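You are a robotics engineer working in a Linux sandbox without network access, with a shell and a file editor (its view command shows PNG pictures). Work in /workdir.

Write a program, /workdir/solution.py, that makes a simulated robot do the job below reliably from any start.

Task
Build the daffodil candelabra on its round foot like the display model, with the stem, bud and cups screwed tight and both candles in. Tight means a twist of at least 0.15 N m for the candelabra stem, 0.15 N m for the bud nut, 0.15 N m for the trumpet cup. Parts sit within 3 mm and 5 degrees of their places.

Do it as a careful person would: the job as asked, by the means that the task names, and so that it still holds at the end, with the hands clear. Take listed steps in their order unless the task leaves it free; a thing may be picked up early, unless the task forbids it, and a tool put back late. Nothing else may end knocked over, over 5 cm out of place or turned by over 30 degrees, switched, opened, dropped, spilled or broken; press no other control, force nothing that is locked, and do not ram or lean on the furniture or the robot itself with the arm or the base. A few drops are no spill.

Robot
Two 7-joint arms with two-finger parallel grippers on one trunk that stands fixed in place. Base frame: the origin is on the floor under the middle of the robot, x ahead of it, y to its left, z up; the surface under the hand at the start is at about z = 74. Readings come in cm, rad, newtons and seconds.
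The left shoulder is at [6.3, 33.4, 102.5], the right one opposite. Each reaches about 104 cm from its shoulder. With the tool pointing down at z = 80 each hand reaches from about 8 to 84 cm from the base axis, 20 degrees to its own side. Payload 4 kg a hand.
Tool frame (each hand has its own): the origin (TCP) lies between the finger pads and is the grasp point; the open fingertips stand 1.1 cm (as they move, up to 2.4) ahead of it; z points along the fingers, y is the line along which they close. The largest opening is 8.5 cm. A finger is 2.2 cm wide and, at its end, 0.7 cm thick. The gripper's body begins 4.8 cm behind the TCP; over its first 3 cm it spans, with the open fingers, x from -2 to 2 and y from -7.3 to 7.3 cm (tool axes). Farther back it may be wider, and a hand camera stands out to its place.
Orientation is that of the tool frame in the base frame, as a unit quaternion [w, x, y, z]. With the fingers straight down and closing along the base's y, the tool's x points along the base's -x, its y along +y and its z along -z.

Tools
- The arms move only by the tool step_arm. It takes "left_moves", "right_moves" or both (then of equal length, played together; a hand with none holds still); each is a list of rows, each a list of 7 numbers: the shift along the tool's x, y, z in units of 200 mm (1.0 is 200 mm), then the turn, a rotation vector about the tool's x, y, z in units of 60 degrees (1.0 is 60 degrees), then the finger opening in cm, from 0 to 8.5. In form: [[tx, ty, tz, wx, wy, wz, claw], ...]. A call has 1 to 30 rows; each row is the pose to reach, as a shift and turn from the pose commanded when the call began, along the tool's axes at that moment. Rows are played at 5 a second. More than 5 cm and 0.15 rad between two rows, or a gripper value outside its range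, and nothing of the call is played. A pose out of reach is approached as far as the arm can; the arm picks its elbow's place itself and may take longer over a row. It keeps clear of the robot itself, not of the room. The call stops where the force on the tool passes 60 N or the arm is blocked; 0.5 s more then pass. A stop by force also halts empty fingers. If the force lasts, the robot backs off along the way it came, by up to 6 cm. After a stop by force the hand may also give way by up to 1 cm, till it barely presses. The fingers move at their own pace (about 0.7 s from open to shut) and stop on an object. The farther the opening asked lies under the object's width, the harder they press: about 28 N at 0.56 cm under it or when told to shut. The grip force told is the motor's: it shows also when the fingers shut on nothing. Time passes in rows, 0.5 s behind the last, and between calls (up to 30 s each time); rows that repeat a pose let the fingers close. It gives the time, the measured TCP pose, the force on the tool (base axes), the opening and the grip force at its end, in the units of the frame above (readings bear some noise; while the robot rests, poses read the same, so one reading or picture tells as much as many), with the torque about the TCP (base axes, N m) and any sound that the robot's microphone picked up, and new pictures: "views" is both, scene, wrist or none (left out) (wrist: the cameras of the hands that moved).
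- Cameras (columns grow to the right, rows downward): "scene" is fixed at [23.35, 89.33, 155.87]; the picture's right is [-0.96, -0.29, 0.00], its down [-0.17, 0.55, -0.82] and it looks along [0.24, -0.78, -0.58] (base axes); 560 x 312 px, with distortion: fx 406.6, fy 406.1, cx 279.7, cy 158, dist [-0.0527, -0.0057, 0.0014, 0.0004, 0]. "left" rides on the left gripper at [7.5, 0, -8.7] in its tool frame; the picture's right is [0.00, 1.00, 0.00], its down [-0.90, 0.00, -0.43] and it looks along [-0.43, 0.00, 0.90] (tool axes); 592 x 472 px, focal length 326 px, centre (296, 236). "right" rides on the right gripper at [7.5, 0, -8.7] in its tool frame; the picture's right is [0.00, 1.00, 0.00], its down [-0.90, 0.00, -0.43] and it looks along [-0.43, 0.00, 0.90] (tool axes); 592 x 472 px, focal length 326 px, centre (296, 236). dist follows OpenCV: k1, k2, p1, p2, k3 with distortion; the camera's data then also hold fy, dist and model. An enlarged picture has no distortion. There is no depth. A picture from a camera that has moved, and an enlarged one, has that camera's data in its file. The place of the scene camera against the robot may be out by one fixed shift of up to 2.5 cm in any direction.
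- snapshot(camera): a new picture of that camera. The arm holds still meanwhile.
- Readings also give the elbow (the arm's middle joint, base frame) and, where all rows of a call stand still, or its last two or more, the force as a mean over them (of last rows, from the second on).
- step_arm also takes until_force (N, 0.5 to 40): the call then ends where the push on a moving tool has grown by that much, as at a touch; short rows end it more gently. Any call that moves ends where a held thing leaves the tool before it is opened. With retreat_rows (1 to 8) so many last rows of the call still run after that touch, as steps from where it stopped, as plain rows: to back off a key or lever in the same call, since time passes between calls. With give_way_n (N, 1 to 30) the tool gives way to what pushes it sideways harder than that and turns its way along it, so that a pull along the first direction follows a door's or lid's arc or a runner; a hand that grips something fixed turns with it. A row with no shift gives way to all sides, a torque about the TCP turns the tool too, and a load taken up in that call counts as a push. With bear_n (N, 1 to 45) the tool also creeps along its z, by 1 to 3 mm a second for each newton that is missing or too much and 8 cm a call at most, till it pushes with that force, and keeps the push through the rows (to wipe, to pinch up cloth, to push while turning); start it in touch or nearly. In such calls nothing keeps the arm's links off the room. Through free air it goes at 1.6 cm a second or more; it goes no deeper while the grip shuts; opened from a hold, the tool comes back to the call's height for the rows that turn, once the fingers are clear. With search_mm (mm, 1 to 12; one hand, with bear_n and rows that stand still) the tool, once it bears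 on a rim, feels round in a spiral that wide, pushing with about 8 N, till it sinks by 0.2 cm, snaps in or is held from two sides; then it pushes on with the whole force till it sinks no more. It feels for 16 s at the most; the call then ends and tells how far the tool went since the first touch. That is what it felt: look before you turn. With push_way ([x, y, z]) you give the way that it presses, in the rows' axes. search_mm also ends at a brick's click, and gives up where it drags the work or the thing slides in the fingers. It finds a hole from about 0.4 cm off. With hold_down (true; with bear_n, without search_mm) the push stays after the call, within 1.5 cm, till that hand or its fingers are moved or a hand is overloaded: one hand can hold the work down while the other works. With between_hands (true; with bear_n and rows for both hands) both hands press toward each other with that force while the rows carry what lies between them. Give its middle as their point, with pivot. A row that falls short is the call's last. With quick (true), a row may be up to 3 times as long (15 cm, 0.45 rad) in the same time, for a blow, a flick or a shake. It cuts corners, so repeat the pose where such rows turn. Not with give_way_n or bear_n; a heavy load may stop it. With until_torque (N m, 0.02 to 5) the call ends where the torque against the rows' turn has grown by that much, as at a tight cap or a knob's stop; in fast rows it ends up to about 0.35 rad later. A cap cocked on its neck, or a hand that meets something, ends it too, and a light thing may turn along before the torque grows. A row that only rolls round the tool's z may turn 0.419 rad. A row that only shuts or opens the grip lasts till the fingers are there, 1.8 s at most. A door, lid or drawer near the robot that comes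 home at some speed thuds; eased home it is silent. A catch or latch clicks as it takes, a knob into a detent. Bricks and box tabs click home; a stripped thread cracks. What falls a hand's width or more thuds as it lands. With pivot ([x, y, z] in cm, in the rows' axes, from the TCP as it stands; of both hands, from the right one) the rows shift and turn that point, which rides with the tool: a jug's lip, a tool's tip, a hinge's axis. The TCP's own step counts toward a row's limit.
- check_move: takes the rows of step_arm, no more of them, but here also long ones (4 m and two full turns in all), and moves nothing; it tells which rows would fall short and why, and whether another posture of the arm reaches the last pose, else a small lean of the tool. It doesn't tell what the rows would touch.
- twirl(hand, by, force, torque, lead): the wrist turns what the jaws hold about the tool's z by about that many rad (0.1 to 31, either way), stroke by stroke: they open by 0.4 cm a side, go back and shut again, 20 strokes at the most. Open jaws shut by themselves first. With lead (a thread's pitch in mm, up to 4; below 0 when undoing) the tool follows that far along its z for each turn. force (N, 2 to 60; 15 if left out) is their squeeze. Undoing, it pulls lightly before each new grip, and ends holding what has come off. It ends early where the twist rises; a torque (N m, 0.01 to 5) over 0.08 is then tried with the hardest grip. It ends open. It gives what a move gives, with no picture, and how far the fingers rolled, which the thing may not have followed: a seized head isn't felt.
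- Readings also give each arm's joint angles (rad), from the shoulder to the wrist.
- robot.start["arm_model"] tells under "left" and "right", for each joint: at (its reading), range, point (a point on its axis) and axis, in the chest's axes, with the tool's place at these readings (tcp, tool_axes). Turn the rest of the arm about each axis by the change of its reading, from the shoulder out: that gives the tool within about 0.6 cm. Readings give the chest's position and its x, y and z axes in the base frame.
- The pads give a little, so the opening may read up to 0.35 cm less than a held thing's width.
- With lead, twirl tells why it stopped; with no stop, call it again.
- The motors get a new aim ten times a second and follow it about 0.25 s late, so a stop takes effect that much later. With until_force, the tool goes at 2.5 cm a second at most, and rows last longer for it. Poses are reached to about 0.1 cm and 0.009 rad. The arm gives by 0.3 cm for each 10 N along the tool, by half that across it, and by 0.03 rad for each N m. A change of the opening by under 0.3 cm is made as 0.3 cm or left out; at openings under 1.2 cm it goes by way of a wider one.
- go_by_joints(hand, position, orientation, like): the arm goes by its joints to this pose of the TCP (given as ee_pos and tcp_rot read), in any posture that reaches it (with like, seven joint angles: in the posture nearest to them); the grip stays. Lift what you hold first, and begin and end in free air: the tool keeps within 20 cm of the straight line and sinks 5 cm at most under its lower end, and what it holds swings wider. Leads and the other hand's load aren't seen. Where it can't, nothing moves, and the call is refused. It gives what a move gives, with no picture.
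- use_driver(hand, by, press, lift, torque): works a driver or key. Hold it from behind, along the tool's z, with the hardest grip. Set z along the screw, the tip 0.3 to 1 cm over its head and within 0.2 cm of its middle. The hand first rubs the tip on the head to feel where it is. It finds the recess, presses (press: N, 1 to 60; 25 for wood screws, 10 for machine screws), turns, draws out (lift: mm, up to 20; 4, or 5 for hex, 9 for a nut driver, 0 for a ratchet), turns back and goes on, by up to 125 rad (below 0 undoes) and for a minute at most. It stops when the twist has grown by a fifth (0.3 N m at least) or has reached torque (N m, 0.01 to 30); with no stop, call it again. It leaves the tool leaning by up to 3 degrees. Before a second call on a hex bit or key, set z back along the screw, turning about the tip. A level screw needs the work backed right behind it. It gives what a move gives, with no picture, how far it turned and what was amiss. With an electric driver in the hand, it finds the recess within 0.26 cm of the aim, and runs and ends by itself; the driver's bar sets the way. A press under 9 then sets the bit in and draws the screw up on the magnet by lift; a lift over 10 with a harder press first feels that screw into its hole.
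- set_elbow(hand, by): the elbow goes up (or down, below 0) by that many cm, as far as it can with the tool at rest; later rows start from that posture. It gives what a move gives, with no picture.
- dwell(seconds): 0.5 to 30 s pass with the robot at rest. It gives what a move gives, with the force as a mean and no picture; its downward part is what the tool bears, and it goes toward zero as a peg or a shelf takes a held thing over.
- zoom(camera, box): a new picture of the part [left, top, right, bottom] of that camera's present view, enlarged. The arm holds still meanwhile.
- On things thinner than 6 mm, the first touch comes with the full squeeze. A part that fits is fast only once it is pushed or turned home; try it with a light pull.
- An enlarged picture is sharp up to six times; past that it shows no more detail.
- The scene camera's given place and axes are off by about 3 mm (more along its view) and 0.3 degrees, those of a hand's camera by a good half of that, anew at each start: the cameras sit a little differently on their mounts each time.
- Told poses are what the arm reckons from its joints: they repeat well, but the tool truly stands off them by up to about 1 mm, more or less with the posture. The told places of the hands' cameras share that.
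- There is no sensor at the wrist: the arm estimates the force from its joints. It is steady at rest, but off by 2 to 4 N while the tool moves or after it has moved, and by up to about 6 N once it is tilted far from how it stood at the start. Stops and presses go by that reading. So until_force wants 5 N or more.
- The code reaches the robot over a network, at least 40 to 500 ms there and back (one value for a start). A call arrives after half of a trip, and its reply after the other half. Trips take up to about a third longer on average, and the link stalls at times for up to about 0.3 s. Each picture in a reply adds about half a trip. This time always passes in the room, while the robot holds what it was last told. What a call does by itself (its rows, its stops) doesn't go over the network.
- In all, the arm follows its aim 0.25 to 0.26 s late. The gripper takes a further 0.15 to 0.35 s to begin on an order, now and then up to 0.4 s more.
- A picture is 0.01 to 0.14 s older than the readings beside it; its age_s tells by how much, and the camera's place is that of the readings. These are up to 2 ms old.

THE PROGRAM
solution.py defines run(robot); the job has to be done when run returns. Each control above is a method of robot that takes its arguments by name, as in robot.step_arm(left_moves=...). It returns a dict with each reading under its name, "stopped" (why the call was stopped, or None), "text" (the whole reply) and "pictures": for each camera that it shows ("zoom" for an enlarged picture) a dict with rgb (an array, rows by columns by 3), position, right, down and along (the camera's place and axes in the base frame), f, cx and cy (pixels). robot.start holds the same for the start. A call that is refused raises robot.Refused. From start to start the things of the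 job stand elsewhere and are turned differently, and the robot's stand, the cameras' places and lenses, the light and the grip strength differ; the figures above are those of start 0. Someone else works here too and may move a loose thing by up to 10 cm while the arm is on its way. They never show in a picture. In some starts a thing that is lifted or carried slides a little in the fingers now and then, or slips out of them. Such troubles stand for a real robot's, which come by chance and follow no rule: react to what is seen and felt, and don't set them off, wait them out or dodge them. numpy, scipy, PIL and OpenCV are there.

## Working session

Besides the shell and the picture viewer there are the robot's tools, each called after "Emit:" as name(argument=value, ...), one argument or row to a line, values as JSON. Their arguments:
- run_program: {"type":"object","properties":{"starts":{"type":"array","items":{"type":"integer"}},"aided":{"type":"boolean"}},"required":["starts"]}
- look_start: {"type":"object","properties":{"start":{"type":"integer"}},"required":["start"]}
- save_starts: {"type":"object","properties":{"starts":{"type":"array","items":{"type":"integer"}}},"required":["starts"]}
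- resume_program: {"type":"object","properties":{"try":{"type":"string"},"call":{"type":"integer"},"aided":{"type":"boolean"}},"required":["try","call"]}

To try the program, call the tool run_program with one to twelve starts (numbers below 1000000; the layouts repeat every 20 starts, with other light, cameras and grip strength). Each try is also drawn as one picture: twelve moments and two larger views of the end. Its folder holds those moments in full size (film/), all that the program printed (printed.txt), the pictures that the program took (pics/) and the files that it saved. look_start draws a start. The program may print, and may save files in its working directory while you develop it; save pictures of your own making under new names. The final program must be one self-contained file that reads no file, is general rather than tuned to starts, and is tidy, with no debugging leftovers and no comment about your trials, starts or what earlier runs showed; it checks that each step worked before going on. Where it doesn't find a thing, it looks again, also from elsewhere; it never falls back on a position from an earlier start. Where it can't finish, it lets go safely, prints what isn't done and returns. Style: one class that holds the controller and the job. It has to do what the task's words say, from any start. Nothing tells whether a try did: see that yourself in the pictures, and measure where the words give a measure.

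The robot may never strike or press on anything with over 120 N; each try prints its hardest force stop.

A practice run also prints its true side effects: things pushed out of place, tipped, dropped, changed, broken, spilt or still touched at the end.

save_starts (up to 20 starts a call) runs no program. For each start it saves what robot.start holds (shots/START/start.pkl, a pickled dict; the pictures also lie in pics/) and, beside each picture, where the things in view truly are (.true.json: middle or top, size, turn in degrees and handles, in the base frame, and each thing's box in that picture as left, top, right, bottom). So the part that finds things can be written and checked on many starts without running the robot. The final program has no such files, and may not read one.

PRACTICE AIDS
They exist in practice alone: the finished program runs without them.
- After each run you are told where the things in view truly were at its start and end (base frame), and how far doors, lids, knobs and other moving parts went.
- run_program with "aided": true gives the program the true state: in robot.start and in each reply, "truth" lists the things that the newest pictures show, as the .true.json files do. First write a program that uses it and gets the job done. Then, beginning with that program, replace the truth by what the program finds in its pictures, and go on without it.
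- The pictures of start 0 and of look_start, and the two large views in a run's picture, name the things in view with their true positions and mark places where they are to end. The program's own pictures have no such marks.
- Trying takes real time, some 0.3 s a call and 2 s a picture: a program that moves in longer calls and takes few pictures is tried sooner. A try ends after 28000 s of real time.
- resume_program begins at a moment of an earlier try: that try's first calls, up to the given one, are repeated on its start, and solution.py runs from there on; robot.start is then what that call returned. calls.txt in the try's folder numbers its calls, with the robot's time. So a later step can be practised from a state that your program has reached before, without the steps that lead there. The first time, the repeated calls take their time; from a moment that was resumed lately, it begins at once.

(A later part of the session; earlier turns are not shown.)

```bash
cd /workdir && head -c 29000 src/50_control.py
```

```text
# ---------------------------------------------------------------- the robot and the job

# The hand camera in the tool frame: columns are the picture's right, its down and the view.
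CAMERA = pose((7.54, 0.03, -8.74), turn([0, -0.4457, 0]) @ turn(np.pi / 2 * UP))
SURVEY = (("right", 47, -32, -90), ("left", 48, 8, 0), ("left", 47, 10, 90), ("left", 47, 32, 90),
          ("right", 47, -10, -90))
SECOND_SURVEY = (("right", 46, -40, -45), ("right", 48, -8, 0), ("right", 38, -18, -130), ("left", 38, 18, 130),
                 ("left", 46, 42, 45))
SURVEY_HEIGHT = TABLE + 39
WORK_AREA = ((16, -62, TABLE), (92, 66, TABLE))
GOOD_FIT = 0.5
GOOD_MERIT = 0.85
HOME_JOINTS = (-0.8, 0.33, -0.75, 1.3, 0.2, 1.6, 0.0)  # the elbow up and out
HOLDS = ((2.0, 6.4, 0), (3.5, 5.0, 1.5))  # how far from the foot's middle, the opening, and the cost
ELBOW_HEIGHT, ELBOW_SPREAD = TABLE + 44, 52
PASSING_PLACES = {giver: [pose((48, 0, TABLE + 39), turn([SIDE[giver] * np.pi / 2, 0, 0]) @ turn(spin * UP))
                          for spin in np.arange(12) * np.pi / 6] for giver in HANDS}
LOST_TOUCH = "left the tool"  # told of a load, but also of a fingertip that lifts off the foot
TIGHT = 0.15
FIRM = 0.25
SLACK = np.radians(3.5)  # an arm that is pushed back by more has loosened the stem
UPRIGHT = 0.35
STOOD_UP = ("bud", "cup 1", "cup 2")
CHANCY = 25  # the cost of a grip that is very shallow or may brush something
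ATTEMPTS = 14


def rows_to(tool, poses, opening):
    """The rows for step_arm that lead from where the tool is through the poses."""
    rows, last = [], np.zeros(3)
    for goal in poses:
        step = inverse(tool) @ goal
        rotvec = rotvec_of(step[:3, :3])
        if rotvec @ last < 0 and np.linalg.norm(last) > 2:
            rotvec -= 2 * np.pi * unit(rotvec)
        last = rotvec
        rows.append([*map(float, step[:3, 3] / 20), *map(float, rotvec * 3 / np.pi), float(opening)])
    return rows


def ball(centre, radius):
    return centre + radius * np.vstack([np.eye(3), -np.eye(3)])


def distance(a, b):
    return float(np.linalg.norm(a[:3, 3] - b[:3, 3]))


class CandelabraBuilder:
    """A step that goes wrong raises RuntimeError; the job then backs off, looks again and goes on from there."""

    def __init__(self, robot):
        self.robot = robot
        self.state = robot.start
        self.chains = {hand: arm_chain(robot.start, hand) for hand in HANDS}
        self.claw = {hand: WIDE_OPEN for hand in HANDS}
        self.load = {hand: None for hand in HANDS}
        self.mount = {}
        self.tint = {}
        self.reading_error = {hand: pose() for hand in HANDS}
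        self.active = "left"
        self.poses = {}
        self.built = ["foot"]
        self.mislaid = set()
        self.shunned = []
        self.dead_ends = {hand: [] for hand in HANDS}
        self.turned = {}
        self.tight = set()
        self.last_seen = {}
        self.table_area = None
        self.direction = None
        self.squeeze = 28.0

    # ------------------------------------------------------------ moving

    def call(self, control, **arguments):
        try:
            reply = getattr(self.robot, control)(**arguments)
        except self.robot.Refused as refusal:
            raise RuntimeError(f"{control} was refused: {refusal}") from refusal
        if "left_ee_pos" in reply:
            self.state = reply
        return reply

    def reading(self, hand):
        w, x, y, z = self.state[hand + "_tcp_rot"]
        return pose(self.state[hand + "_ee_pos"], Rotation.from_quat([x, y, z, w]).as_matrix())

    def tool(self, hand):
        """The tool's pose: its reading, set right by the finer one that came with the last picture."""
        return self.reading(hand) @ self.reading_error[hand]

    def opening(self, hand):
        return self.state[hand + "_gripper_width"]

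    def step(self, hand, rows, **options):
        """Play rows and watch the load. Gives the reason if they ended early without harm."""
        stopped = self.call("step_arm", **{hand + "_moves": rows}, **options)["stopped"] or ""
        load = self.load[hand]
        if load:
            self.poses[load.name] = self.tool(hand) @ load.frame
            if LOST_TOUCH in stopped or self.opening(hand) < 0.5 * load.width - 0.2:
                self.load[hand] = None
                self.poses[load.name][2, 3] = TABLE
                self.mislaid.add(load.name)
                raise RuntimeError("it slipped out of the fingers")
        if stopped and not options and LOST_TOUCH not in stopped:
            raise RuntimeError(f"the {hand} arm was stopped")
        return stopped

    def play(self, hand, poses, mind_elbow=False, **options):
        """Go through poses. With mind_elbow, pause often to lift an elbow that sinks toward the furniture."""
        count = 5 if mind_elbow else 30
        for first in range(0, len(poses), count):
            some = poses[first:first + count]
            stopped = self.step(hand, rows_to(self.tool(hand), some, self.claw[hand]), **options)
            if stopped:
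                return stopped
            miss = inverse(self.tool(hand)) @ some[-1]
            if np.linalg.norm(miss[:3, 3]) > 1.0 or np.linalg.norm(rotvec_of(miss[:3, :3])) > 0.06:
                self.shunned.append(poses[-1])
                raise RuntimeError(f"the {hand} arm fell short")
            _, y, z = self.state[hand + "_elbow"]
            sag = max(ELBOW_HEIGHT - z, abs(y) - ELBOW_SPREAD)
            if mind_elbow and sag > 4:
                with suppress(RuntimeError):
                    self.call("set_elbow", hand=hand, by=float(sag))
        return ""

    @staticmethod
    def carry_on(move):
        """Take a move up again where a lost touch ends it. True if the stop that it asked for came."""
        for _ in range(10):
            stopped = move()
            if LOST_TOUCH not in stopped:
                return bool(stopped)
        raise RuntimeError("a hand keeps catching on something")

    def line(self, hand, goal, stride=3.0, **options):
        return self.carry_on(lambda: self.play(hand, between(self.tool(hand), goal, stride), **options))

    def roll(self, hand, angle, pace=0.4, sink=0.0, **options):
        """Turn the tool about its own axis while it sinks along it."""
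        goal = self.tool(hand) @ upright((0, 0, sink), angle)

        def rest_of_the_way():
            rest = inverse(self.tool(hand)) @ goal
            whole = np.array([0, 0, rest[2, 3] / 20, 0, 0, bearing(rest[:3, 0]) * 3 / np.pi])
            shares = np.linspace(0, 1, int(abs(bearing(rest[:3, 0])) / pace) + 2)[1:]
            return self.step(hand, [[*map(float, share * whole), self.claw[hand]] for share in shares], **options)

        return self.carry_on(rest_of_the_way)

    def settle(self, hand, goal):
        """Take out what the last move fell short by."""
        for _ in range(2):
            error = inverse(self.tool(hand)) @ goal
            if np.linalg.norm(error[:3, 3]) > 0.04 or np.linalg.norm(rotvec_of(error[:3, :3])) > 0.005:
                self.line(hand, goal)

    def feel_way(self, hand, goal, stride, force):
        """Go straight to a pose, but end at a touch. A stop that the next try gets past was no touch."""
        for _ in range(4):
            before = self.tool(hand)
            touched = self.line(hand, goal, stride, until_force=force)
            if not touched or distance(self.tool(hand), goal) < 0.3 or distance(self.tool(hand), before) < 0.15:
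                return

    def set_claw(self, hand, opening):
        self.claw[hand] = float(np.clip(opening, 0, WIDE_OPEN))
        self.carry_on(lambda: self.step(hand, [[0] * 6 + [self.claw[hand]]]))

    def back_off(self, hand, length=5.0):
        self.line(hand, self.tool(hand) @ pose((0, 0, -length)), 1.5)

    def obstacles(self, without=(), hand=None):
        """Points on all that is known to be there; with a hand given, on the other hand too."""
        clouds = [place(frame, shape_named(name).solid) for name, frame in self.poses.items()
                  if name not in without and name not in self.mislaid and not self.holder_of(name)]
        clouds += [place(frame, shape_named(name).cloud) for name, frame in self.last_seen.items()]
        if hand:
            clouds.append(place(self.tool(OTHER[hand]), hand_points(self.opening(OTHER[hand]))))
        return np.vstack(clouds + [np.zeros((1, 3))])

    def holder_of(self, name):
        return next((hand for hand, load in self.load.items() if load and load.name == name), None)

    def bulk(self, hand, opening):
        """The hand's boxes at an opening, or as it is with one more round its load."""
        load = self.load[hand]
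        if load is None:
            return hand_boxes(opening)
        cloud = place(load.frame, shape_named(load.name).cloud)
        return np.vstack([hand_boxes(load.width), [*cloud.min(0), *cloud.max(0), 0]])

    def within_reach(self, hand, tool):
        wrist = to_wrist(self.chains[hand], tool)
        spread = np.linalg.norm(wrist[:2])
        excess = spread - np.sqrt(max(ARM_REACH ** 2 - wrist[2] ** 2, 1))
        return shifted(tool, -max(excess, 0) * np.r_[wrist[:2], 0] / spread)

    def ways_out(self, tool):
        """Shifts that may take a hand out from under something: none, back along itself, away from the foot."""
        away = unit((tool[:3, 3] - self.poses.get("foot", tool)[:3, 3]) * (1, 1, 0))
        return [np.zeros(3), -8 * tool[:3, 2], 6 * away, -16 * tool[:3, 2]]

    def candidate_routes(self, hand, goal):
        """Lists of poses from here to the goal, the most direct first. The wrist never rolls past its ends."""
        chain, tools, ends = self.chains[hand], (self.tool(hand), goal), []
        joints = elbow_up_joints(chain, goal)
        rolls = (chain.side * self.state[hand + "_joint angles"][6],
                 wrist_roll(chain, goal) if joints is None else chain.side * joints[6])
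        for tool, roll in zip(tools, rolls):
            yaw, lean = yaw_and_lean(tool)
            about = bearing(to_wrist(chain, tool)) + np.pi - roll
            ends.append(np.r_[tool[:3, 3], about + wrap(yaw - about), lean])
        stride = 3.0 if self.load[hand] else 4.2
        for shifts in sorted(product(*map(self.ways_out, tools)), key=lambda pair: np.linalg.norm(pair, axis=1).sum()):
            out, back = (end + np.r_[shift, 0, 0, 0, 0] for end, shift in zip(ends, shifts))
            heights = [height for height in max(out[2], back[2]) + np.array([0, 3, 6, 10, 14, 19, 25, 32])
                       if height < TABLE + 46]
            for over in [[]] + [[np.r_[end[:2], height, end[3:]] for end in (out, back)] for height in heights]:
                corners, stations = [ends[0], out, *over, back, ends[1]], []
                for a, b in zip(corners, corners[1:]):
                    angle = abs(b[3] - a[3]) + np.linalg.norm(b[4:] - a[4:])
                    count = int(np.ceil(max(np.linalg.norm(b[:3] - a[:3]) / stride, angle / 0.135)))
                    stations += list(np.linspace(a, b, count + 1)[1:])
                yield [tools[0], *[self.within_reach(hand, tool_pose(station[:3], station[3], station[4:]))
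                                   for station in stations[:-1]], goal]

    def route(self, hand, goal):
        """Poses from here to the goal: straight if there is room, else round what is in the way."""
        boxes, points = self.bulk(hand, self.claw[hand]), self.obstacles(hand=hand)
        ends = [(tool[:2, 3], clearance(tool, boxes, points)) for tool in (self.tool(hand), goal)]
        best = (-np.inf, None)
        for poses in self.candidate_routes(hand, goal):
            halves = [pose((a[:3, 3] + b[:3, 3]) / 2, b[:3, :3]) for a, b in zip(poses, poses[1:])]
            spare = np.inf
            for tool in halves[::-1] + poses[1:]:
                wanted = min(2.0, *[gap + 0.3 * np.linalg.norm(tool[:2, 3] - end) - 0.2 for end, gap in ends])
                spare = min(spare, clearance(tool, boxes, points) - wanted)
                if spare <= best[0] + 0.1:
                    break
            if spare > best[0] + 0.1:
                best = (spare, poses)
            if best[0] > -0.15:
                break
        else:
            if min(clearance(tool, boxes, points) for tool in best[1]) < min(0, ends[0][1], ends[1][1]) - 0.1:
                self.shunned.append(goal)
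                raise RuntimeError(f"the {hand} hand's way is blocked")
        return [step for a, b in zip(best[1], best[1][1:]) for step in between(a, b, 4.8)]

    def can_follow(self, hand, poses):
        some = poses[::-(len(poses) // 30 + 1)][::-1]
        rows = rows_to(self.tool(hand), some, self.claw[hand])
        return "fall short" not in self.call("check_move", **{hand + "_moves": rows})["text"]

    def travel(self, hand, goal, opening=WIDE_OPEN):
        """Go to a pose round what is in the way. An empty hand arrives with the given opening."""
        self.claw[hand] = min(self.claw[hand], opening)
        poses = self.route(hand, goal)
        if not self.can_follow(hand, poses):
            self.unwind(hand)
            poses = self.route(hand, goal)
            if not self.can_follow(hand, poses):
                self.dead_ends[hand].append(to_wrist(self.chains[hand], goal))
                raise RuntimeError(f"the {hand} arm has no way there")
        if self.play(hand, poses, mind_elbow=goal[2, 2] > -0.85):
            raise RuntimeError(f"the {hand} hand caught on something")
        if not self.load[hand] and self.claw[hand] < opening:
            self.set_claw(hand, opening)

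    def unwind(self, hand):
        """Rise above everything and take up the usual posture."""
        home = self.home(hand)
        for elbow in (0, -10, 15):
            rise = home[2, 3] - self.tool(hand)[2, 3]
            if rise > 1:
                if elbow:
                    self.call("set_elbow", hand=hand, by=elbow)
                poses = [self.within_reach(hand, tool) for tool in
                         between(self.tool(hand), shifted(self.tool(hand), (rise + 3) * UP), 3.0)]
                self.step(hand, rows_to(self.tool(hand), poses, self.claw[hand]))
        if self.tool(hand)[2, 3] > home[2, 3] - 7:
            x, y, z, w = map(float, Rotation.from_matrix(home[:3, :3]).as_quat())
            self.call("go_by_joints", hand=hand, position=home[:3, 3].tolist(), orientation=[w, x, y, z],
                      like=list(HOME_JOINTS))

    @staticmethod
    def home(hand):
        return tool_pose((50, SIDE[hand] * 44, TABLE + 39), np.pi + SIDE[hand] * 0.3)

    def park(self, hand):
        if distance(self.tool(hand), self.home(hand)) > 2:
            self.travel(hand, self.home(hand))
            if np.abs(np.subtract(self.state[hand + "_joint angles"], HOME_JOINTS))[:3].max() > 0.6:
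                with suppress(RuntimeError):
                    self.unwind(hand)

    def use(self, hand):
        """Give one hand the table."""
        self.park(OTHER[hand])
        self.active = hand

    def effort(self, hand, tool):
        """How awkward a pose is for the arm: infinite if it is too far off, high if it went wrong before."""
        chain = self.chains[hand]
        wrist, roll = to_wrist(chain, tool), abs(wrist_roll(chain, tool))
        stretch = np.linalg.norm(wrist)
        from_other = np.linalg.norm(to_wrist(self.chains[OTHER[hand]], tool)[:2])
        if stretch > ARM_REACH or from_other < 17 or abs(wrist[1] + chain.points[1][1]) > 70:
            return np.inf
        mishaps = sum(distance(tool, bad) < 7 and np.linalg.norm(tool[:3, :3] - bad[:3, :3]) < 0.4
                      for bad in self.shunned)
        dead_ends = sum(np.linalg.norm(wrist - bad) < 10 for bad in self.dead_ends[hand])
        return (max(0, stretch - 64) / 8 + max(0, 38 - stretch) / 6 + max(0, 25 - from_other) / 4
                + 0.15 * roll + 1.5 * max(0, roll - 2.0) + max(0, -chain.side * tool[1, 3]) / 25
                + 2 * mishaps + CHANCY / 2 * dead_ends)

    def reaches(self, hand, *tools):
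        return all(elbow_up_joints(self.chains[hand], tool) is not None for tool in tools)

    # ------------------------------------------------------------ looking

    def picture(self, hand, points=None):
        """A view by a hand's camera; enlarged to take in the points if there are any."""
        if points is None:
            picture = self.call("snapshot", camera=hand)["pictures"][hand]
        else:
            lens = self.robot.start["pictures"][hand]
            size = np.array(lens["rgb"].shape[1::-1])
            local = place(inverse(self.tool(hand) @ self.mount.get(hand, CAMERA)), np.reshape(points, (-1, 3)))
            pixels = np.clip(lens["f"] * local[:, :2] / np.maximum(local[:, 2:], 1) + (lens["cx"], lens["cy"]), 0, size)
            half = size * np.clip(0.52 * np.max(np.ptp(pixels, axis=0) / size), 1 / 12, 0.498)
            middle = np.clip((pixels.min(0) + pixels.max(0)) / 2, half, size - half)
            box = np.r_[middle - half, middle + half].tolist()
            picture = self.call("zoom", camera=hand, box=box)["pictures"]["zoom"]
        axes = turn(rotvec_of(np.c_[picture["right"], picture["down"], picture["along"]]))
        tool = pose(picture["position"], axes) @ inverse(CAMERA)
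        self.reading_error[hand] = inverse(self.reading(hand)) @ tool
        cover = [(hand_mesh(self.opening(each)), self.tool(each)) for each in HANDS
                 if each == hand or distance(self.tool(each), tool) < 25]
        if self.load[hand]:
            cover.append((shape_named(self.load[hand].name).mesh, tool @ self.load[hand].frame))
        return view_of(picture["rgb"], picture["f"], (picture["cx"], picture["cy"]),
                       tool @ self.mount.get(hand, CAMERA), cover, self.tint.get(hand, (0, 0)))

    def calibrate(self, hand):
        """Find how the camera truly sits, from where it sees the finger pads."""
        views = [self.picture(hand, ball(place(self.tool(hand), (0, side * 4.8, -0.8)), 2.6)) for side in (1, -1)]
        for view in views:
            view.frame, view.cover = CAMERA, []
        pads, support = fit(views, mesh_of(pad_skins()), pose(), [0.3] * 3 + [0.003] * 3, reach=0.5)
        if support > GOOD_FIT:
            self.mount[hand] = inverse(pads) @ CAMERA

    def survey(self, stations):
        """Views of the whole table from high above."""
        taken = []
        for hand, x, y, yaw in stations:
            if abs(self.tool(OTHER[hand])[1, 3] - y) < 30:
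                self.park(OTHER[hand])
            self.travel(hand, tool_pose((x, y, SURVEY_HEIGHT), np.radians(yaw)))
            if hand not in self.mount and not self.load[hand]:
                self.calibrate(hand)
            view = self.picture(hand)
            if hand not in self.tint:
                table = grid_of((34, -40, TABLE), (66, 45, TABLE), 1.0)
                columns, rows = project(view, table[uncovered(view, table, [])]).astype(int).T
                view.tint = self.tint[hand] = np.median(view.chroma[rows, columns], axis=0)
            taken.append(view)
        return taken

    def viewpoints(self, hand, centre, yaw, heights, aside):
        """Two tool poses, side by side, from which the camera sees a point."""
        boxes, points = self.bulk(hand, WIDE_OPEN), self.obstacles(hand=hand)
        choices = product(np.radians(np.arange(-180, 180, 20)), (2.0, 5.5, 9.0), heights, (0, 0.3, 0.6))
        options = [(abs(extra) / 2 + abs(ahead - 5.5) * 0.06 + height / 10 + lean * 3, yaw + extra, ahead, height, lean)
                   for extra, ahead, height, lean in choices]
        best = (np.inf, None)
        for cost, angle, ahead, height, lean in sorted(options):
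            if cost >= best[0]:
                break
            axes = tool_pose((0, 0, 0), angle, -lean * level(angle + np.pi / 2))[:3, :3]
            tools = [pose(centre - axes @ (CAMERA[:3, 3] + (-ahead, side, height)), axes) for side in (aside, -aside)]
            cost += max(self.effort(hand, tool) for tool in tools)
            if (cost < best[0] and all(clearance(tool, boxes, points) > 1.8 for tool in tools)
                    and self.reaches(hand, *tools)):
                best = (cost, tools)
        if best[1] is None:
            raise RuntimeError("there is no place to look from")
        return sorted(best[1], key=lambda tool: distance(tool, self.tool(hand)))

    def look(self, hand, centre, radius, yaw=None, overview=False):
        """Views of a ball round a point from two places: close by, or higher up if the ball is large."""
        self.use(hand)
        yaw = yaw_and_lean(self.tool(hand))[0] if yaw is None else yaw
        heights, aside = ((17, 20, 24, 29, 36), 6.5) if radius < 13 else ((34, 40, 46), 8.0)
        views = []
        for tool in self.viewpoints(hand, centre, yaw, heights, aside):
            self.travel(hand, tool)
            views += [self.picture(hand, ball(centre, radius))] + ([self.picture(hand)] if overview else [])
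        return views

    def shape(self, name):
        """A thing's shape; the foot's takes in what is built on it, and may have been turned a little."""
        if name != "foot" or len(self.built) == 1:
            return shape_named(name)
        skins = [place(self.poses[part], skin) - self.poses["foot"][:3, 3]
                 for part in self.group(name) for skin in SKINS[kind_of(part)]]
        return shape_of(skins, MIXED, 1.5, np.pi / 2, (0, 0))

    def group(self, name):
        """The parts that are matched as one with a thing. The leaves can turn against the arm."""
        if name != "foot":
            return [name]
        return [part for part in self.built if part != "collar" or "arm" not in self.built]

    def middle(self, name):
        return place(self.poses[name], shape_named(name).middle)

    def cover(self, name, low=True):
        """Meshes with poses of the other things that may hide a thing; low ones only if asked for."""
        return [(shape_named(other).mesh, frame) for other, frame in self.poses.items()
                if other not in self.group(name) and other not in self.mislaid and not self.holder_of(other)
                and (low or "board" not in other and other not in ("candle block", "foot"))]

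    def on_ground(self, spots):
        """The spots, raised where they lie over a board."""
        spots = spots.copy()
        for name, frame in self.poses.items():
            if "board" in name:
                spots[np.all(np.abs(place(inverse(frame), spots)[:, :2]) < BOARD_SIZE[:2], axis=1), 2] += BOARD_SIZE[2]
        return spots

    def best_fit(self, views, name, guesses, reach=0.4):
        """The pose that suits the views best, of those that the guesses lead to, and its support."""
        shape, loose = self.shape(name), name in STEPS
        spread = [0.4, 0.4, 0.3, 0.12, 0.12, 0.15] if loose else [0.5, 0.5, 0.15, 0.002, 0.002, 0.08]
        cover = [(mesh, frame) for mesh, frame in self.cover(name) if distance(frame, guesses[0]) < 30]
        return max((fit(views, shape.mesh, guess, spread, shape.middle, cover, reach=reach) for guess in guesses),
                   key=lambda result: result[1])

    def spot(self, views, name, low, high):
        """Search wide views for a thing between two corners of the table. Gives its pose, or None."""
        shape, step = self.shape(name), 0.4 if name in STEPS else 0.8
        spots = grid_of(low, high, step)
        if name in STEPS:
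            spreads = [np.linalg.norm(spots[:, :2] - chain.points[1][:2], axis=1) for chain in self.chains.values()]
            spots = self.on_ground(spots[np.min(spreads, axis=0) < ARM_REACH + 6])
        twins = [self.middle(other) for other in self.poses.keys() - self.mislaid - {name}
                 if kind_of(other) == kind_of(name)]
        best = (GOOD_MERIT, None)
        for rest in rests_of(shape, step):
            found = search(views, shape, spots, [rest], step, self.cover(name, low=name not in STEPS))
            for score, guess in distinct(found, shape, 4):
                if score + 0.9 > best[0]:
                    frame, support = self.best_fit(views, name, [guess], 2 * step)
                    points = place(frame, shape.cloud[::len(shape.cloud) // 40])
                    in_sight = sum(uncovered(view, points, self.cover(name)).mean() for view in views)
                    merit = score + support * min(1, in_sight / 0.6)
                    if merit > best[0] and all(np.linalg.norm(place(frame, shape.middle) - twin) > 2 for twin in twins):
                        best = (merit, frame)
            if best[0] > GOOD_MERIT + 0.3:
                break
        return best[1]

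    def match(self, views, name):
        """A thing's pose in close views, if it is about where it was: at rest, or else turned any way."""
        shape, middle = self.shape(name), self.middle(name)
        frame, support = self.best_fit(views, name, [self.poses[name]])
        rests = rests_of(shape, 0.25 if name in STEPS else 0.5)
        spots = grid_of(np.r_[middle[:2] - 2, TABLE], np.r_[middle[:2] + 2, TABLE], 0.2)
        trials = [(self.on_ground(spots) if name in STEPS else spots, rests, 0.25)]
        if name in STEPS:
            trials.append((grid_of(middle - (2, 2, 1.2), middle + 2, 0.4), [(0, all_attitudes(shape, 0.45))], 0.45))
        for spots, rests, step in trials:
            found = search(views, shape, spots, rests, step, self.cover(name, low=False))
            guesses = [frame] + [guess for _, guess in distinct(found, shape, 4)]
            frame, support = self.best_fit(views, name, guesses, 2 * step)
            if support > GOOD_FIT + 0.08:
                break
        return frame if support > GOOD_FIT else None

    def set_pose(self, name, frame):
        """Note where a thing is; what is built moves with the foot."""
        self.mislaid.discard(name)
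        if name != "foot" or name not in self.poses:
            self.poses[name] = frame
            return
        change = upright(frame[:3, 3], bearing(frame[:3, 0])) @ inverse(self.poses["foot"])
        carried = [part for part in STEPS if part in self.built or self.near_seat(part)]
        self.poses.update({part: change @ self.poses[part] for part in carried}, foot=pose(frame[:3, 3]))

    def follow_leaves(self, views):
        guesses = [self.poses["collar"] @ upright((0, 0, 0), yaw) for yaw in (0, 0.1, 0.2, 0.3, -0.1, -0.2)]
        frame, support = self.best_fit(views, "collar", guesses)
        if support > GOOD_FIT:
            self.poses["collar"] = upright(self.poses["collar"][:3, 3], bearing(frame[:3, 0]))

    def find(self, name, stance):
        """Measure where a thing is, and search ever wider for it if it has gone. Gives the close views.

        stance() tells the hand to look with, the point and radius to look at, and the hand's best yaw."""
        with_arm = name == "foot" and "arm" in self.built
        for scope in ("there", "near", "table", "table again")[name in self.mislaid:]:
            if scope == "near":
                self.last_seen[name] = self.poses[name]
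                centre = np.r_[self.middle(name)[:2], TABLE]
                hand = self.active if self.load[self.active] or abs(centre[1]) < 12 else HANDS[int(centre[1] < 0)]
                views = self.look(hand, centre + 2 * UP, 19)
                frame = self.spot(views, name, centre - (17, 17, 0), centre + (17, 17, 0))
            elif scope != "there":
                frame = self.spot(self.survey(SURVEY if scope == "table" else SECOND_SURVEY), name, *WORK_AREA)
            else:
                frame = self.poses[name]
            for _ in range(3):
                if frame is None:
                    break
                self.set_pose(name, frame)
                hand, centre, radius, yaw = stance()
                views = self.look(hand, centre, radius, yaw, overview=with_arm)
                frame, before = self.match(views, name), self.middle(name)
                if frame is not None and np.linalg.norm(place(frame, shape_named(name).middle) - before) < 1.2:
                    self.set_pose(name, frame)
                    self.last_seen.pop(name, None)
                    if with_arm:
                        self.follow_leaves(views)
                    return views
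                if frame is None:
                    self.shunned.append(self.tool(hand))
        self.mislaid.add(name)
        raise LookupError(f"the {name} is nowhere to be seen")
```

```bash
cd /workdir && tail -c +29001 src/50_control.py; echo ------------; head -c 20000 src/60_job.py
```

```text
------------

    def take_stock(self):
        """Find the furniture of the job and all its parts, large things first."""
        names = ["riser", "board 1", "board 2", "candle block", "foot", "arm", "stem", "collar",
                 "petals 1", "petals 2", "candle 1", "candle 2", "cup 1", "cup 2", "bud"]
        views = []
        for stations in (SURVEY, SECOND_SURVEY):
            if any(name not in self.poses for name in names):
                views += self.survey(stations)
            for name in names:
                frame = None if name in self.poses else self.spot(views, name, *WORK_AREA)
                if frame is not None:
                    self.poses.update(dict.fromkeys((name, "model") if name == "riser" else (name,), frame))
        for name in ("foot", *STEPS):
            if name not in self.poses:
                self.poses[name] = pose((45, 0, TABLE))
                self.mislaid.add(name)
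        for slab, kind, yaw in product(("board 1", "board 2"), BOARDS, (0, np.pi)):
            if slab in self.poses and kind not in self.poses:
                frame = self.poses[slab] @ upright((0, 0, 0), yaw)
                parts = np.array([self.poses[name][:2, 3] for name in BOARDS[kind]])
                posts = place(frame, [(*post, 0) for post in BOARDS[kind].values()])[:, :2]
                if all(np.linalg.norm(parts - post, axis=1).min() < 2.5 for post in posts):
                    self.poses[kind] = frame
                    del self.poses[slab]
        self.table_area = cv2.convexHull(self.obstacles(["model"])[:-1, :2].astype(np.float32))
        for hand in HANDS:
            self.park(hand)

    def stud_point(self, views, name):
        """A part's seat, from the edges of its base near there."""
        step = STEPS[name]
        cover = [(shape_named(other).mesh, self.poses[other]) for other in {*self.built, name} - {step.base}
                 if not self.holder_of(other)]
        frame, _ = fit(views, shape_named(step.base).mesh, self.poses[step.base], [0.15] * 3 + [0.004] * 3,
                       step.at + step.tip / 2 * UP, cover, near=3.5)
        return place(frame, step.at)

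    def measure_load(self, hand, *also):
        """See how the part really sits in the fingers. Gives the view, which takes in the given points too."""
        load = self.load[hand]
        shape = shape_named(load.name)
        view = self.picture(hand, np.vstack([place(self.poses[load.name], shape.cloud[::5]),
                                             *[ball(point, 1.6) for point in also]]))
        bare, tool = copy(view), self.tool(hand)
        bare.cover = view.cover[:-1]
        spins = (-0.45, -0.3, -0.15, 0.15, 0.3, 0.45) if shape.period > 1 else ()
        slides = ([(0, 0, 0, 0)], product((-0.5, 0, 0.5), (0, 0.7), (-0.3, -0.15, 0, 0.15, 0.3), (0,)),
                  product((0,), (0,), (-0.15, 0, 0.15), spins),
                  product((-0.4, 0.4), (0, 0.7), (-0.6, -0.45, 0.45, 0.6), (0,)))
        pinch, fits = place(load.frame, load.point), []
        for trials in slides:
            guesses = [tool @ pose(pinch + (x, 0, z), turn([0, angle, spin])) @ shifted(load.frame, -pinch)
                       for x, z, angle, spin in trials]
            fits += [fit([bare], shape.mesh, guess, [0.25, 0.04, 0.25, 0.02, 0.1, 0.05], load.point, reach=0.4,
                         axes=tool[:3, :3]) for guess in guesses]
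            frame, support = max(fits, key=lambda result: result[1])
            if support > GOOD_FIT + 0.08:
                break
        if support > GOOD_FIT - 0.1:
            load.frame = inverse(tool) @ frame
            self.poses[load.name] = frame
        return view

    # ------------------------------------------------------------ planning

    def seat(self, name):
        """Where a part is to end. Leaves and petals line up with the arm, as on the model.

        The arm gets a lead: the later twists turn it on with the stem, and more so after weak fingers."""
        step, lead = STEPS[name], np.radians(np.interp(self.squeeze, (22, 30), (8, 3.5)))
        yaw = bearing(self.poses["collar" if name == "arm" else step.base][:3, 0])
        return upright(place(self.poses[step.base], step.at),
                       {"collar": self.direction, "arm": yaw + lead}.get(name, yaw))

    def seats(self, name):
        """A part's seat, turned in all the ways that are as good."""
        period = np.pi / 9 if GRIPS[kind_of(name)][0].yaws is None else shape_named(name).period
        return [self.seat(name) @ upright((0, 0, 0), yaw) for yaw in np.arange(0, 2 * np.pi - 0.01, period)]

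    def on_table(self, spot, margin):
        return cv2.pointPolygonTest(self.table_area, tuple(map(float, spot[:2])), True) > margin

    def free_spots(self, name):
        """A few clear spots on the table, near a part, easy to reach and out of the candelabra's way."""
        points, middle = self.obstacles([name])[::2, :2], self.middle(name)
        size = np.linalg.norm(shape_named(name).cloud[:, :2], axis=1).max()
        rated = []
        for spot in grid_of((30, -44, TABLE), (62, 44, TABLE), 2.0):
            room = np.linalg.norm(points - spot[:2], axis=1).min() - size
            if name in STOOD_UP:
                room = min(room, np.linalg.norm(spot - self.poses["foot"][:3, 3]) - ARM_SPAN - 2 * size)
            if room > 1.5 and self.on_table(spot, size + 1):
                rated.append((np.linalg.norm(spot - middle) / 8 + abs(spot[0] - 46) / 10 - min(room, 7), spot))
        spots = []
        for _, spot in sorted(rated, key=lambda item: item[0]):
            if all(np.linalg.norm(spot - other) > 7 for other in spots):
                spots.append(spot)
        return spots[:5]

    def resting_places(self, name, tilt):
        """Poses on the table for a part at a tilt; if it lies, then with its top toward the robot."""
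        frame, cloud = self.poses[name], shape_named(name).cloud
        axes = turn(unit(swing(frame[:3, 2], UP)) * (tilt_of(frame) - tilt)) @ frame[:3, :3]
        yaws = np.radians([140, 180, 220]) - bearing(axes[:, 2]) if tilt else np.radians(np.arange(0, 360, 30))
        height = max(-np.min(cloud @ axes[2]), 0.7 * (kind_of(name) == "petals"))  # the fingers reach past a ring
        return [pose(spot + height * UP, turn(yaw * UP) @ axes) for spot, yaw in product(self.free_spots(name), yaws)]

    def grips(self, name):
        """Ways to grip a part from above: cost, the tool's pose in the part's frame, and the grip."""
        frame, options = self.poses[name], []
        leans = np.radians([0, 12, 24, 35, 45, 55, 65, 78, 90, 105, 120, 135, 150, 165, 180])
        for grip in (grip for grip in GRIPS[kind_of(name)] if tilt_of(frame) >= grip.tilt):
            yaws = np.radians(grip.yaws) if grip.yaws else bearing(frame[2, :2]) + np.arange(32) * np.pi / 16
            for yaw, skew, lean in product(yaws, np.radians(grip.skews), np.r_[leans, -leans[1:]]):
                axes = turn([0, grip.slope, 0]) @ turn((yaw + skew) * UP) @ FINGERS_DOWN @ turn([0, lean, 0])
                rise = frame[2, :3] @ axes
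                if rise[2] > -0.45 or abs(rise[1]) > 0.45:
                    continue
                cost = grip.cost + 5 * skew ** 2 + 3 * abs(lean) + 3 * (1 + rise[2]) + 3 * abs(rise[1])
                for extra, bite, aside in ((0, grip.bite, 0), (0.4, 0.6, 0.3), (0.8, 0.45, 0.45), (CHANCY, 0.1, 0.45)):
                    offset = (aside * np.sign(rise[0]) * (abs(rise[0]) > 0.1), 0, bite - fingertip(grip.width))
                    options.append((cost + extra, pose(grip.point + axes @ offset, axes), grip))
        return sorted(options, key=lambda option: option[0])

    def plan_pick(self, name, seats, hands=HANDS):
        """How one of the hands can take a part so that it can bring it to one of the seats; None if none can."""
        frame, points = self.poses[name], self.obstacles([name])
        own, best = place(frame, shape_named(name).cloud), (np.inf, None)
        for cost, in_part, grip in self.grips(name):
            if cost >= best[0]:
                break
            tool = frame @ in_part
            if cost + min(self.effort(hand, tool) for hand in hands) >= best[0]:
                continue
            for play in (1.8, 1.0):
                boxes = hand_boxes(grip.width + play)
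                gap = min(clearance(tool @ pose((0, 0, -back)), boxes, points) + 0.1 * back for back in (0, 2, 4.5))
                if gap > 0.5:
                    break
            gap = min(gap, *[clearance(shifted(tool, lift * UP), hand_boxes(grip.width), points) for lift in (0, 3.5)])
            if gap < -0.15 or clearance(tool, boxes[BEHIND_FINGERS], own) < 0.3:
                continue
            cost += 2 * max(0, 0.8 - gap) + (CHANCY - 20 * gap) * (gap < 0.12)
            for hand in hands:
                total = cost + self.effort(hand, tool)
                if total < best[0] and self.reaches(hand, tool, tool @ pose((0, 0, -4.5)), shifted(tool, 3.5 * UP)):
                    total += self.plan_put(hand, inverse(in_part), grip.width, seats, points, best[0] - total)[0]
                    if total < best[0]:
                        best = (total, SimpleNamespace(hand=hand, tool=tool, grip=grip, opening=grip.width + play,
                                                       seats=seats, for_seat=False, sure=total < CHANCY))
        return best[1]

    def plan_put(self, hand, in_hand, width, seats, points, limit=np.inf):
        """The cost and the seat, of those given, that best suits a part which sits so in a hand."""
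        boxes, best = hand_boxes(width + 1.2), (limit, None)
        tools = [seat @ inverse(in_hand) for seat in seats]
        costs = [max(self.effort(hand, tool), self.effort(hand, shifted(tool, 5.5 * UP))) for tool in tools]
        for k in np.argsort(costs):
            if costs[k] >= best[0]:
                break
            gap = min(clearance(tools[k] @ pose((0, 0, -back)), boxes, points) for back in (0, 4.5))
            cost = costs[k] + 0.7 * max(0, 2.0 - gap)
            if gap > 0.15 and cost < best[0] and self.reaches(hand, tools[k], shifted(tools[k], 5.5 * UP)):
                best = (cost, seats[k])
        return best if best[1] is not None else (np.inf, None)

    def imagine(self, poses):
        """A copy to plan with, in which things have other poses."""
        trial = copy(self)
        trial.poses, trial.built = {**self.poses, **poses}, list(self.built)
        return trial

    def ways_to_fetch(self, name, turn_round):
        """Plans to take a part: for its seat, to stand it up, to turn it over or to lay it better; None for a failure.

        The bud and the cups go onto their short threads only from an upright stand."""
        if STEPS[name].base in self.built and (tilt_of(self.poses[name]) < UPRIGHT or name not in STOOD_UP):
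            plan = self.plan_pick(name, self.seats(name))
            if plan:
                plan.for_seat = True
            yield plan
        if kind_of(name) in ("bud", "cup", "collar", "petals"):
            yield self.plan_pick(name, self.resting_places(name, 0))
        if kind_of(name) in ("cup", "petals") and tilt_of(self.poses[name]) > np.pi - UPRIGHT:
            yield from (self.plan_pick(name, PASSING_PLACES[hand], [hand]) for hand in HANDS)
        if turn_round:
            lying = [rest for rest, _ in shape_named(name).rests if 60 < rest < 100]
            places = (frame for rest in lying for frame in self.resting_places(name, np.radians(rest))
                      if self.imagine({name: frame}).can_fetch(name, turn_round=False))
            yield self.plan_pick(name, list(islice(places, 4)))

    def can_fetch(self, name, turn_round=True):
        return any(plan and plan.sure for plan in self.ways_to_fetch(name, turn_round))

    def plan_fetch(self, name):
        """The first way to take a part that is sure to work, else the first that may, else None."""
        chancy = None
        for plan in filter(None, self.ways_to_fetch(name, turn_round=True)):
            if plan.sure:
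                return plan
            chancy = chancy or plan
        return chancy

    def plan_slide(self, name):
        """A hand, its pose with shut fingers on a low part's top, and a shift into the open; or None."""
        own, points = place(self.poses[name], shape_named(name).cloud), self.obstacles([name])
        middle, boxes = self.middle(name), hand_boxes(0)
        top = np.r_[middle[:2], own[np.linalg.norm(own[:, :2] - middle[:2], axis=1) < 1.3, 2].max()]
        if top[2] > TABLE + 4.8:
            return None
        around = KDTree(points[points[:, 2] > own[:, 2].min() + 0.3])
        ways = [7 * level(angle) for angle in np.arange(16) * np.pi / 8]
        rooms = np.array([[around.query(own + share * way)[0].min() for share in np.linspace(0, 1, 6)] for way in ways])
        clear = [ways[k] for k in np.argsort(-rooms[:, -1]) if rooms[k].min() > min(rooms[k, 0], 0.8) - 0.15]
        tools = [tool_pose(top + 0.5 * UP, yaw, lean * level(yaw + np.pi / 2)) @ pose((np.sign(lean), 0, -fingertip(0)))
                 for lean, yaw in product((0, 0.3, -0.3, 0.6, -0.6, 0.9), np.arange(18) * np.pi / 9)]
        for way, tool, hand in product(clear, tools, HANDS):
            stations = [tool @ pose((0, 0, -4.5)), tool, shifted(tool, way / 2), shifted(tool, way)]
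            if (self.effort(hand, tool) < 2 and all(clearance(each, boxes, points) > 0.3 for each in stations)
                    and clearance(tool, boxes[BEHIND_FINGERS], own) > 0.6 and self.reaches(hand, *stations)
                    and self.on_table(middle + way, 0)):
                return hand, tool, way
        return None

    def holds(self, hand):
        """Ways for a hand to press both fingertips on the foot's slope, cheapest first."""
        points, options = self.obstacles(["foot"]), []
        angles, leans = np.radians(np.arange(-10, 161, 10)) * SIDE[hand], np.radians([38, 44, 50, 56, 62])
        for (out, opening, cost), angle, lean in product(HOLDS, angles, leans):
            outward, boxes = level(angle), hand_boxes(opening)
            axes = tool_pose((0, 0, 0), angle, lean * level(angle + np.pi / 2))[:3, :3]
            touch = self.poses["foot"][:3, 3] + out * outward + 1.0 * UP
            tool = pose(touch - axes @ (-1.1, 0, fingertip(opening)), axes)
            ready = shifted(tool, (7.5 - out) * outward + 4 * UP)
            cost += max(self.effort(hand, tool), self.effort(hand, ready)) + max(0, abs(angle) - 1.9)
            gap = clearance(tool, boxes[BEHIND_FINGERS], points) if cost < np.inf else 0
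            for way in np.linspace(shifted(tool, 0.8 * UP), ready, 3):
                if gap > 0.5:
                    gap = min(gap, clearance(way, boxes, points))
            if gap > 0.5:
                options.append(SimpleNamespace(cost=cost + 1.5 * max(0, 2 - gap), hand=hand, tool=tool, ready=ready,
                                               opening=opening))
        return sorted(options, key=lambda hold: hold.cost)

    def plan_screwing(self, name):
        """The cost and the plan for one hand to turn a part while the other holds the foot down."""
        grip, best = GRIPS[kind_of(name)][0], (np.inf, None)
        point = place(self.poses[name], grip.point) + (fingertip(grip.width) - grip.bite) * UP
        boxes, points = hand_boxes(grip.width + 1.6), self.obstacles([name])
        rolls = np.radians(np.arange(-140, 141, 10))
        for hand in HANDS:
            facing = bearing(point - self.chains[hand].points[1]) + np.pi
            tools = [tool_pose(point, facing - roll) for roll in rolls]
            free = [clearance(tool, boxes, points) > 0.3 for tool in tools]
            if not self.reaches(hand, tool_pose(point + 4.5 * UP, facing)):
                continue
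            for hold in self.holds(OTHER[hand]):
                if hold.cost + 0.8 >= best[0]:
                    break
                if not self.reaches(hold.hand, hold.tool, hold.ready):
                    continue
                holder = place(hold.tool, hand_points(hold.opening))
                holder = holder[holder[:, 2] > point[2] - 5]
                holder, run = np.vstack([holder, holder + UP]), 0
                for last, tool in enumerate(tools):
                    run = run + 1 if free[last] and clearance(tool, boxes, holder) > 1.4 else 0
                    if run > 4:
                        first = last + 1 - min(run, 16)
                        sweep = rolls[last] - rolls[first]
                        total = hold.cost + 2 / sweep + max(self.effort(hand, tools[k]) for k in (first, last))
                        if total < best[0]:
                            best = (total, SimpleNamespace(hand=hand, start=tools[first], sweep=sweep, hold=hold))
        return best

    def rehearse(self, foot, direction):
        """The job step by step in the mind: gives each part with how things stand just before it goes on."""
        trial = self.imagine({"foot": foot})
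        trial.direction = direction
        for name in STEPS:
            yield name, trial
            trial = trial.imagine({name: trial.seat(name)})
            trial.built.append(name)

    def plan_direction(self, foot):
        """The direction of the arm that leaves most room to screw and shuts in no part, or None."""
        rated = []
        for direction in np.radians(np.arange(0, 180, 15)):
            cost = 0.0
            for name, trial in self.rehearse(foot, direction):
                if STEPS[name].turns and cost < np.inf:
                    cost += trial.imagine({name: trial.seat(name)}).plan_screwing(name)[0]
            if cost < np.inf:
                rated.append((cost, direction))
        for _, direction in sorted(rated):
            if all(name in self.mislaid or trial.can_fetch(name) for name, trial in self.rehearse(foot, direction)):
                return direction
        return min(rated)[1] if rated else None

    # ------------------------------------------------------------ handling parts

    def close_look(self, name, hand, yaw=None):
        """The stance from which to measure a loose thing."""
        return hand, self.middle(name), min(shape_named(name).size + 1.6, 9), yaw

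    def stance_to_fetch(self, name):
        plan = self.plan_fetch(name)
        if plan is None:
            return self.close_look(name, HANDS[int(self.middle(name)[1] < 0)])
        return self.close_look(name, plan.hand, yaw_and_lean(plan.tool)[0])

    def pick(self, name, plan):
        """Take a part, after a last look at it, and lift it."""
        hand, grip = plan.hand, plan.grip
        self.use(hand)
        self.travel(hand, plan.tool @ pose((0, 0, -4.5)), plan.opening)
        view = self.picture(hand, place(self.poses[name], shape_named(name).cloud[::5]) + ball(0, 0.8)[:, None])
        frame, support = self.best_fit([view], name, [self.poses[name]])
        moved = np.linalg.norm(place(frame, grip.point) - place(self.poses[name], grip.point))
        if support < GOOD_FIT - 0.12 or moved > 0.6:
            self.shunned.append(plan.tool)
            raise RuntimeError("it is no longer where it was")
        self.grasp(name, plan)
        self.line(hand, shifted(self.tool(hand), 3.5 * UP), 0.8)

    def grasp(self, name, plan):
        hand, grip = plan.hand, plan.grip
        self.feel_way(hand, plan.tool, 1.0, 10)
        if distance(self.tool(hand), plan.tool) < 0.5:
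            self.set_claw(hand, 0)
        if abs(self.opening(hand) - grip.width) > 0.45:
            self.shunned.append(plan.tool)
            self.set_claw(hand, plan.opening)
            raise RuntimeError("the fingers missed it")
        in_hand = inverse(self.tool(hand)) @ self.poses[name]
        self.load[hand] = SimpleNamespace(name=name, width=grip.width, point=grip.point, plan=plan,
                                          frame=shifted(in_hand, place(in_hand, grip.point) * (0, -1, 0)))
        self.tight.discard(nam
```

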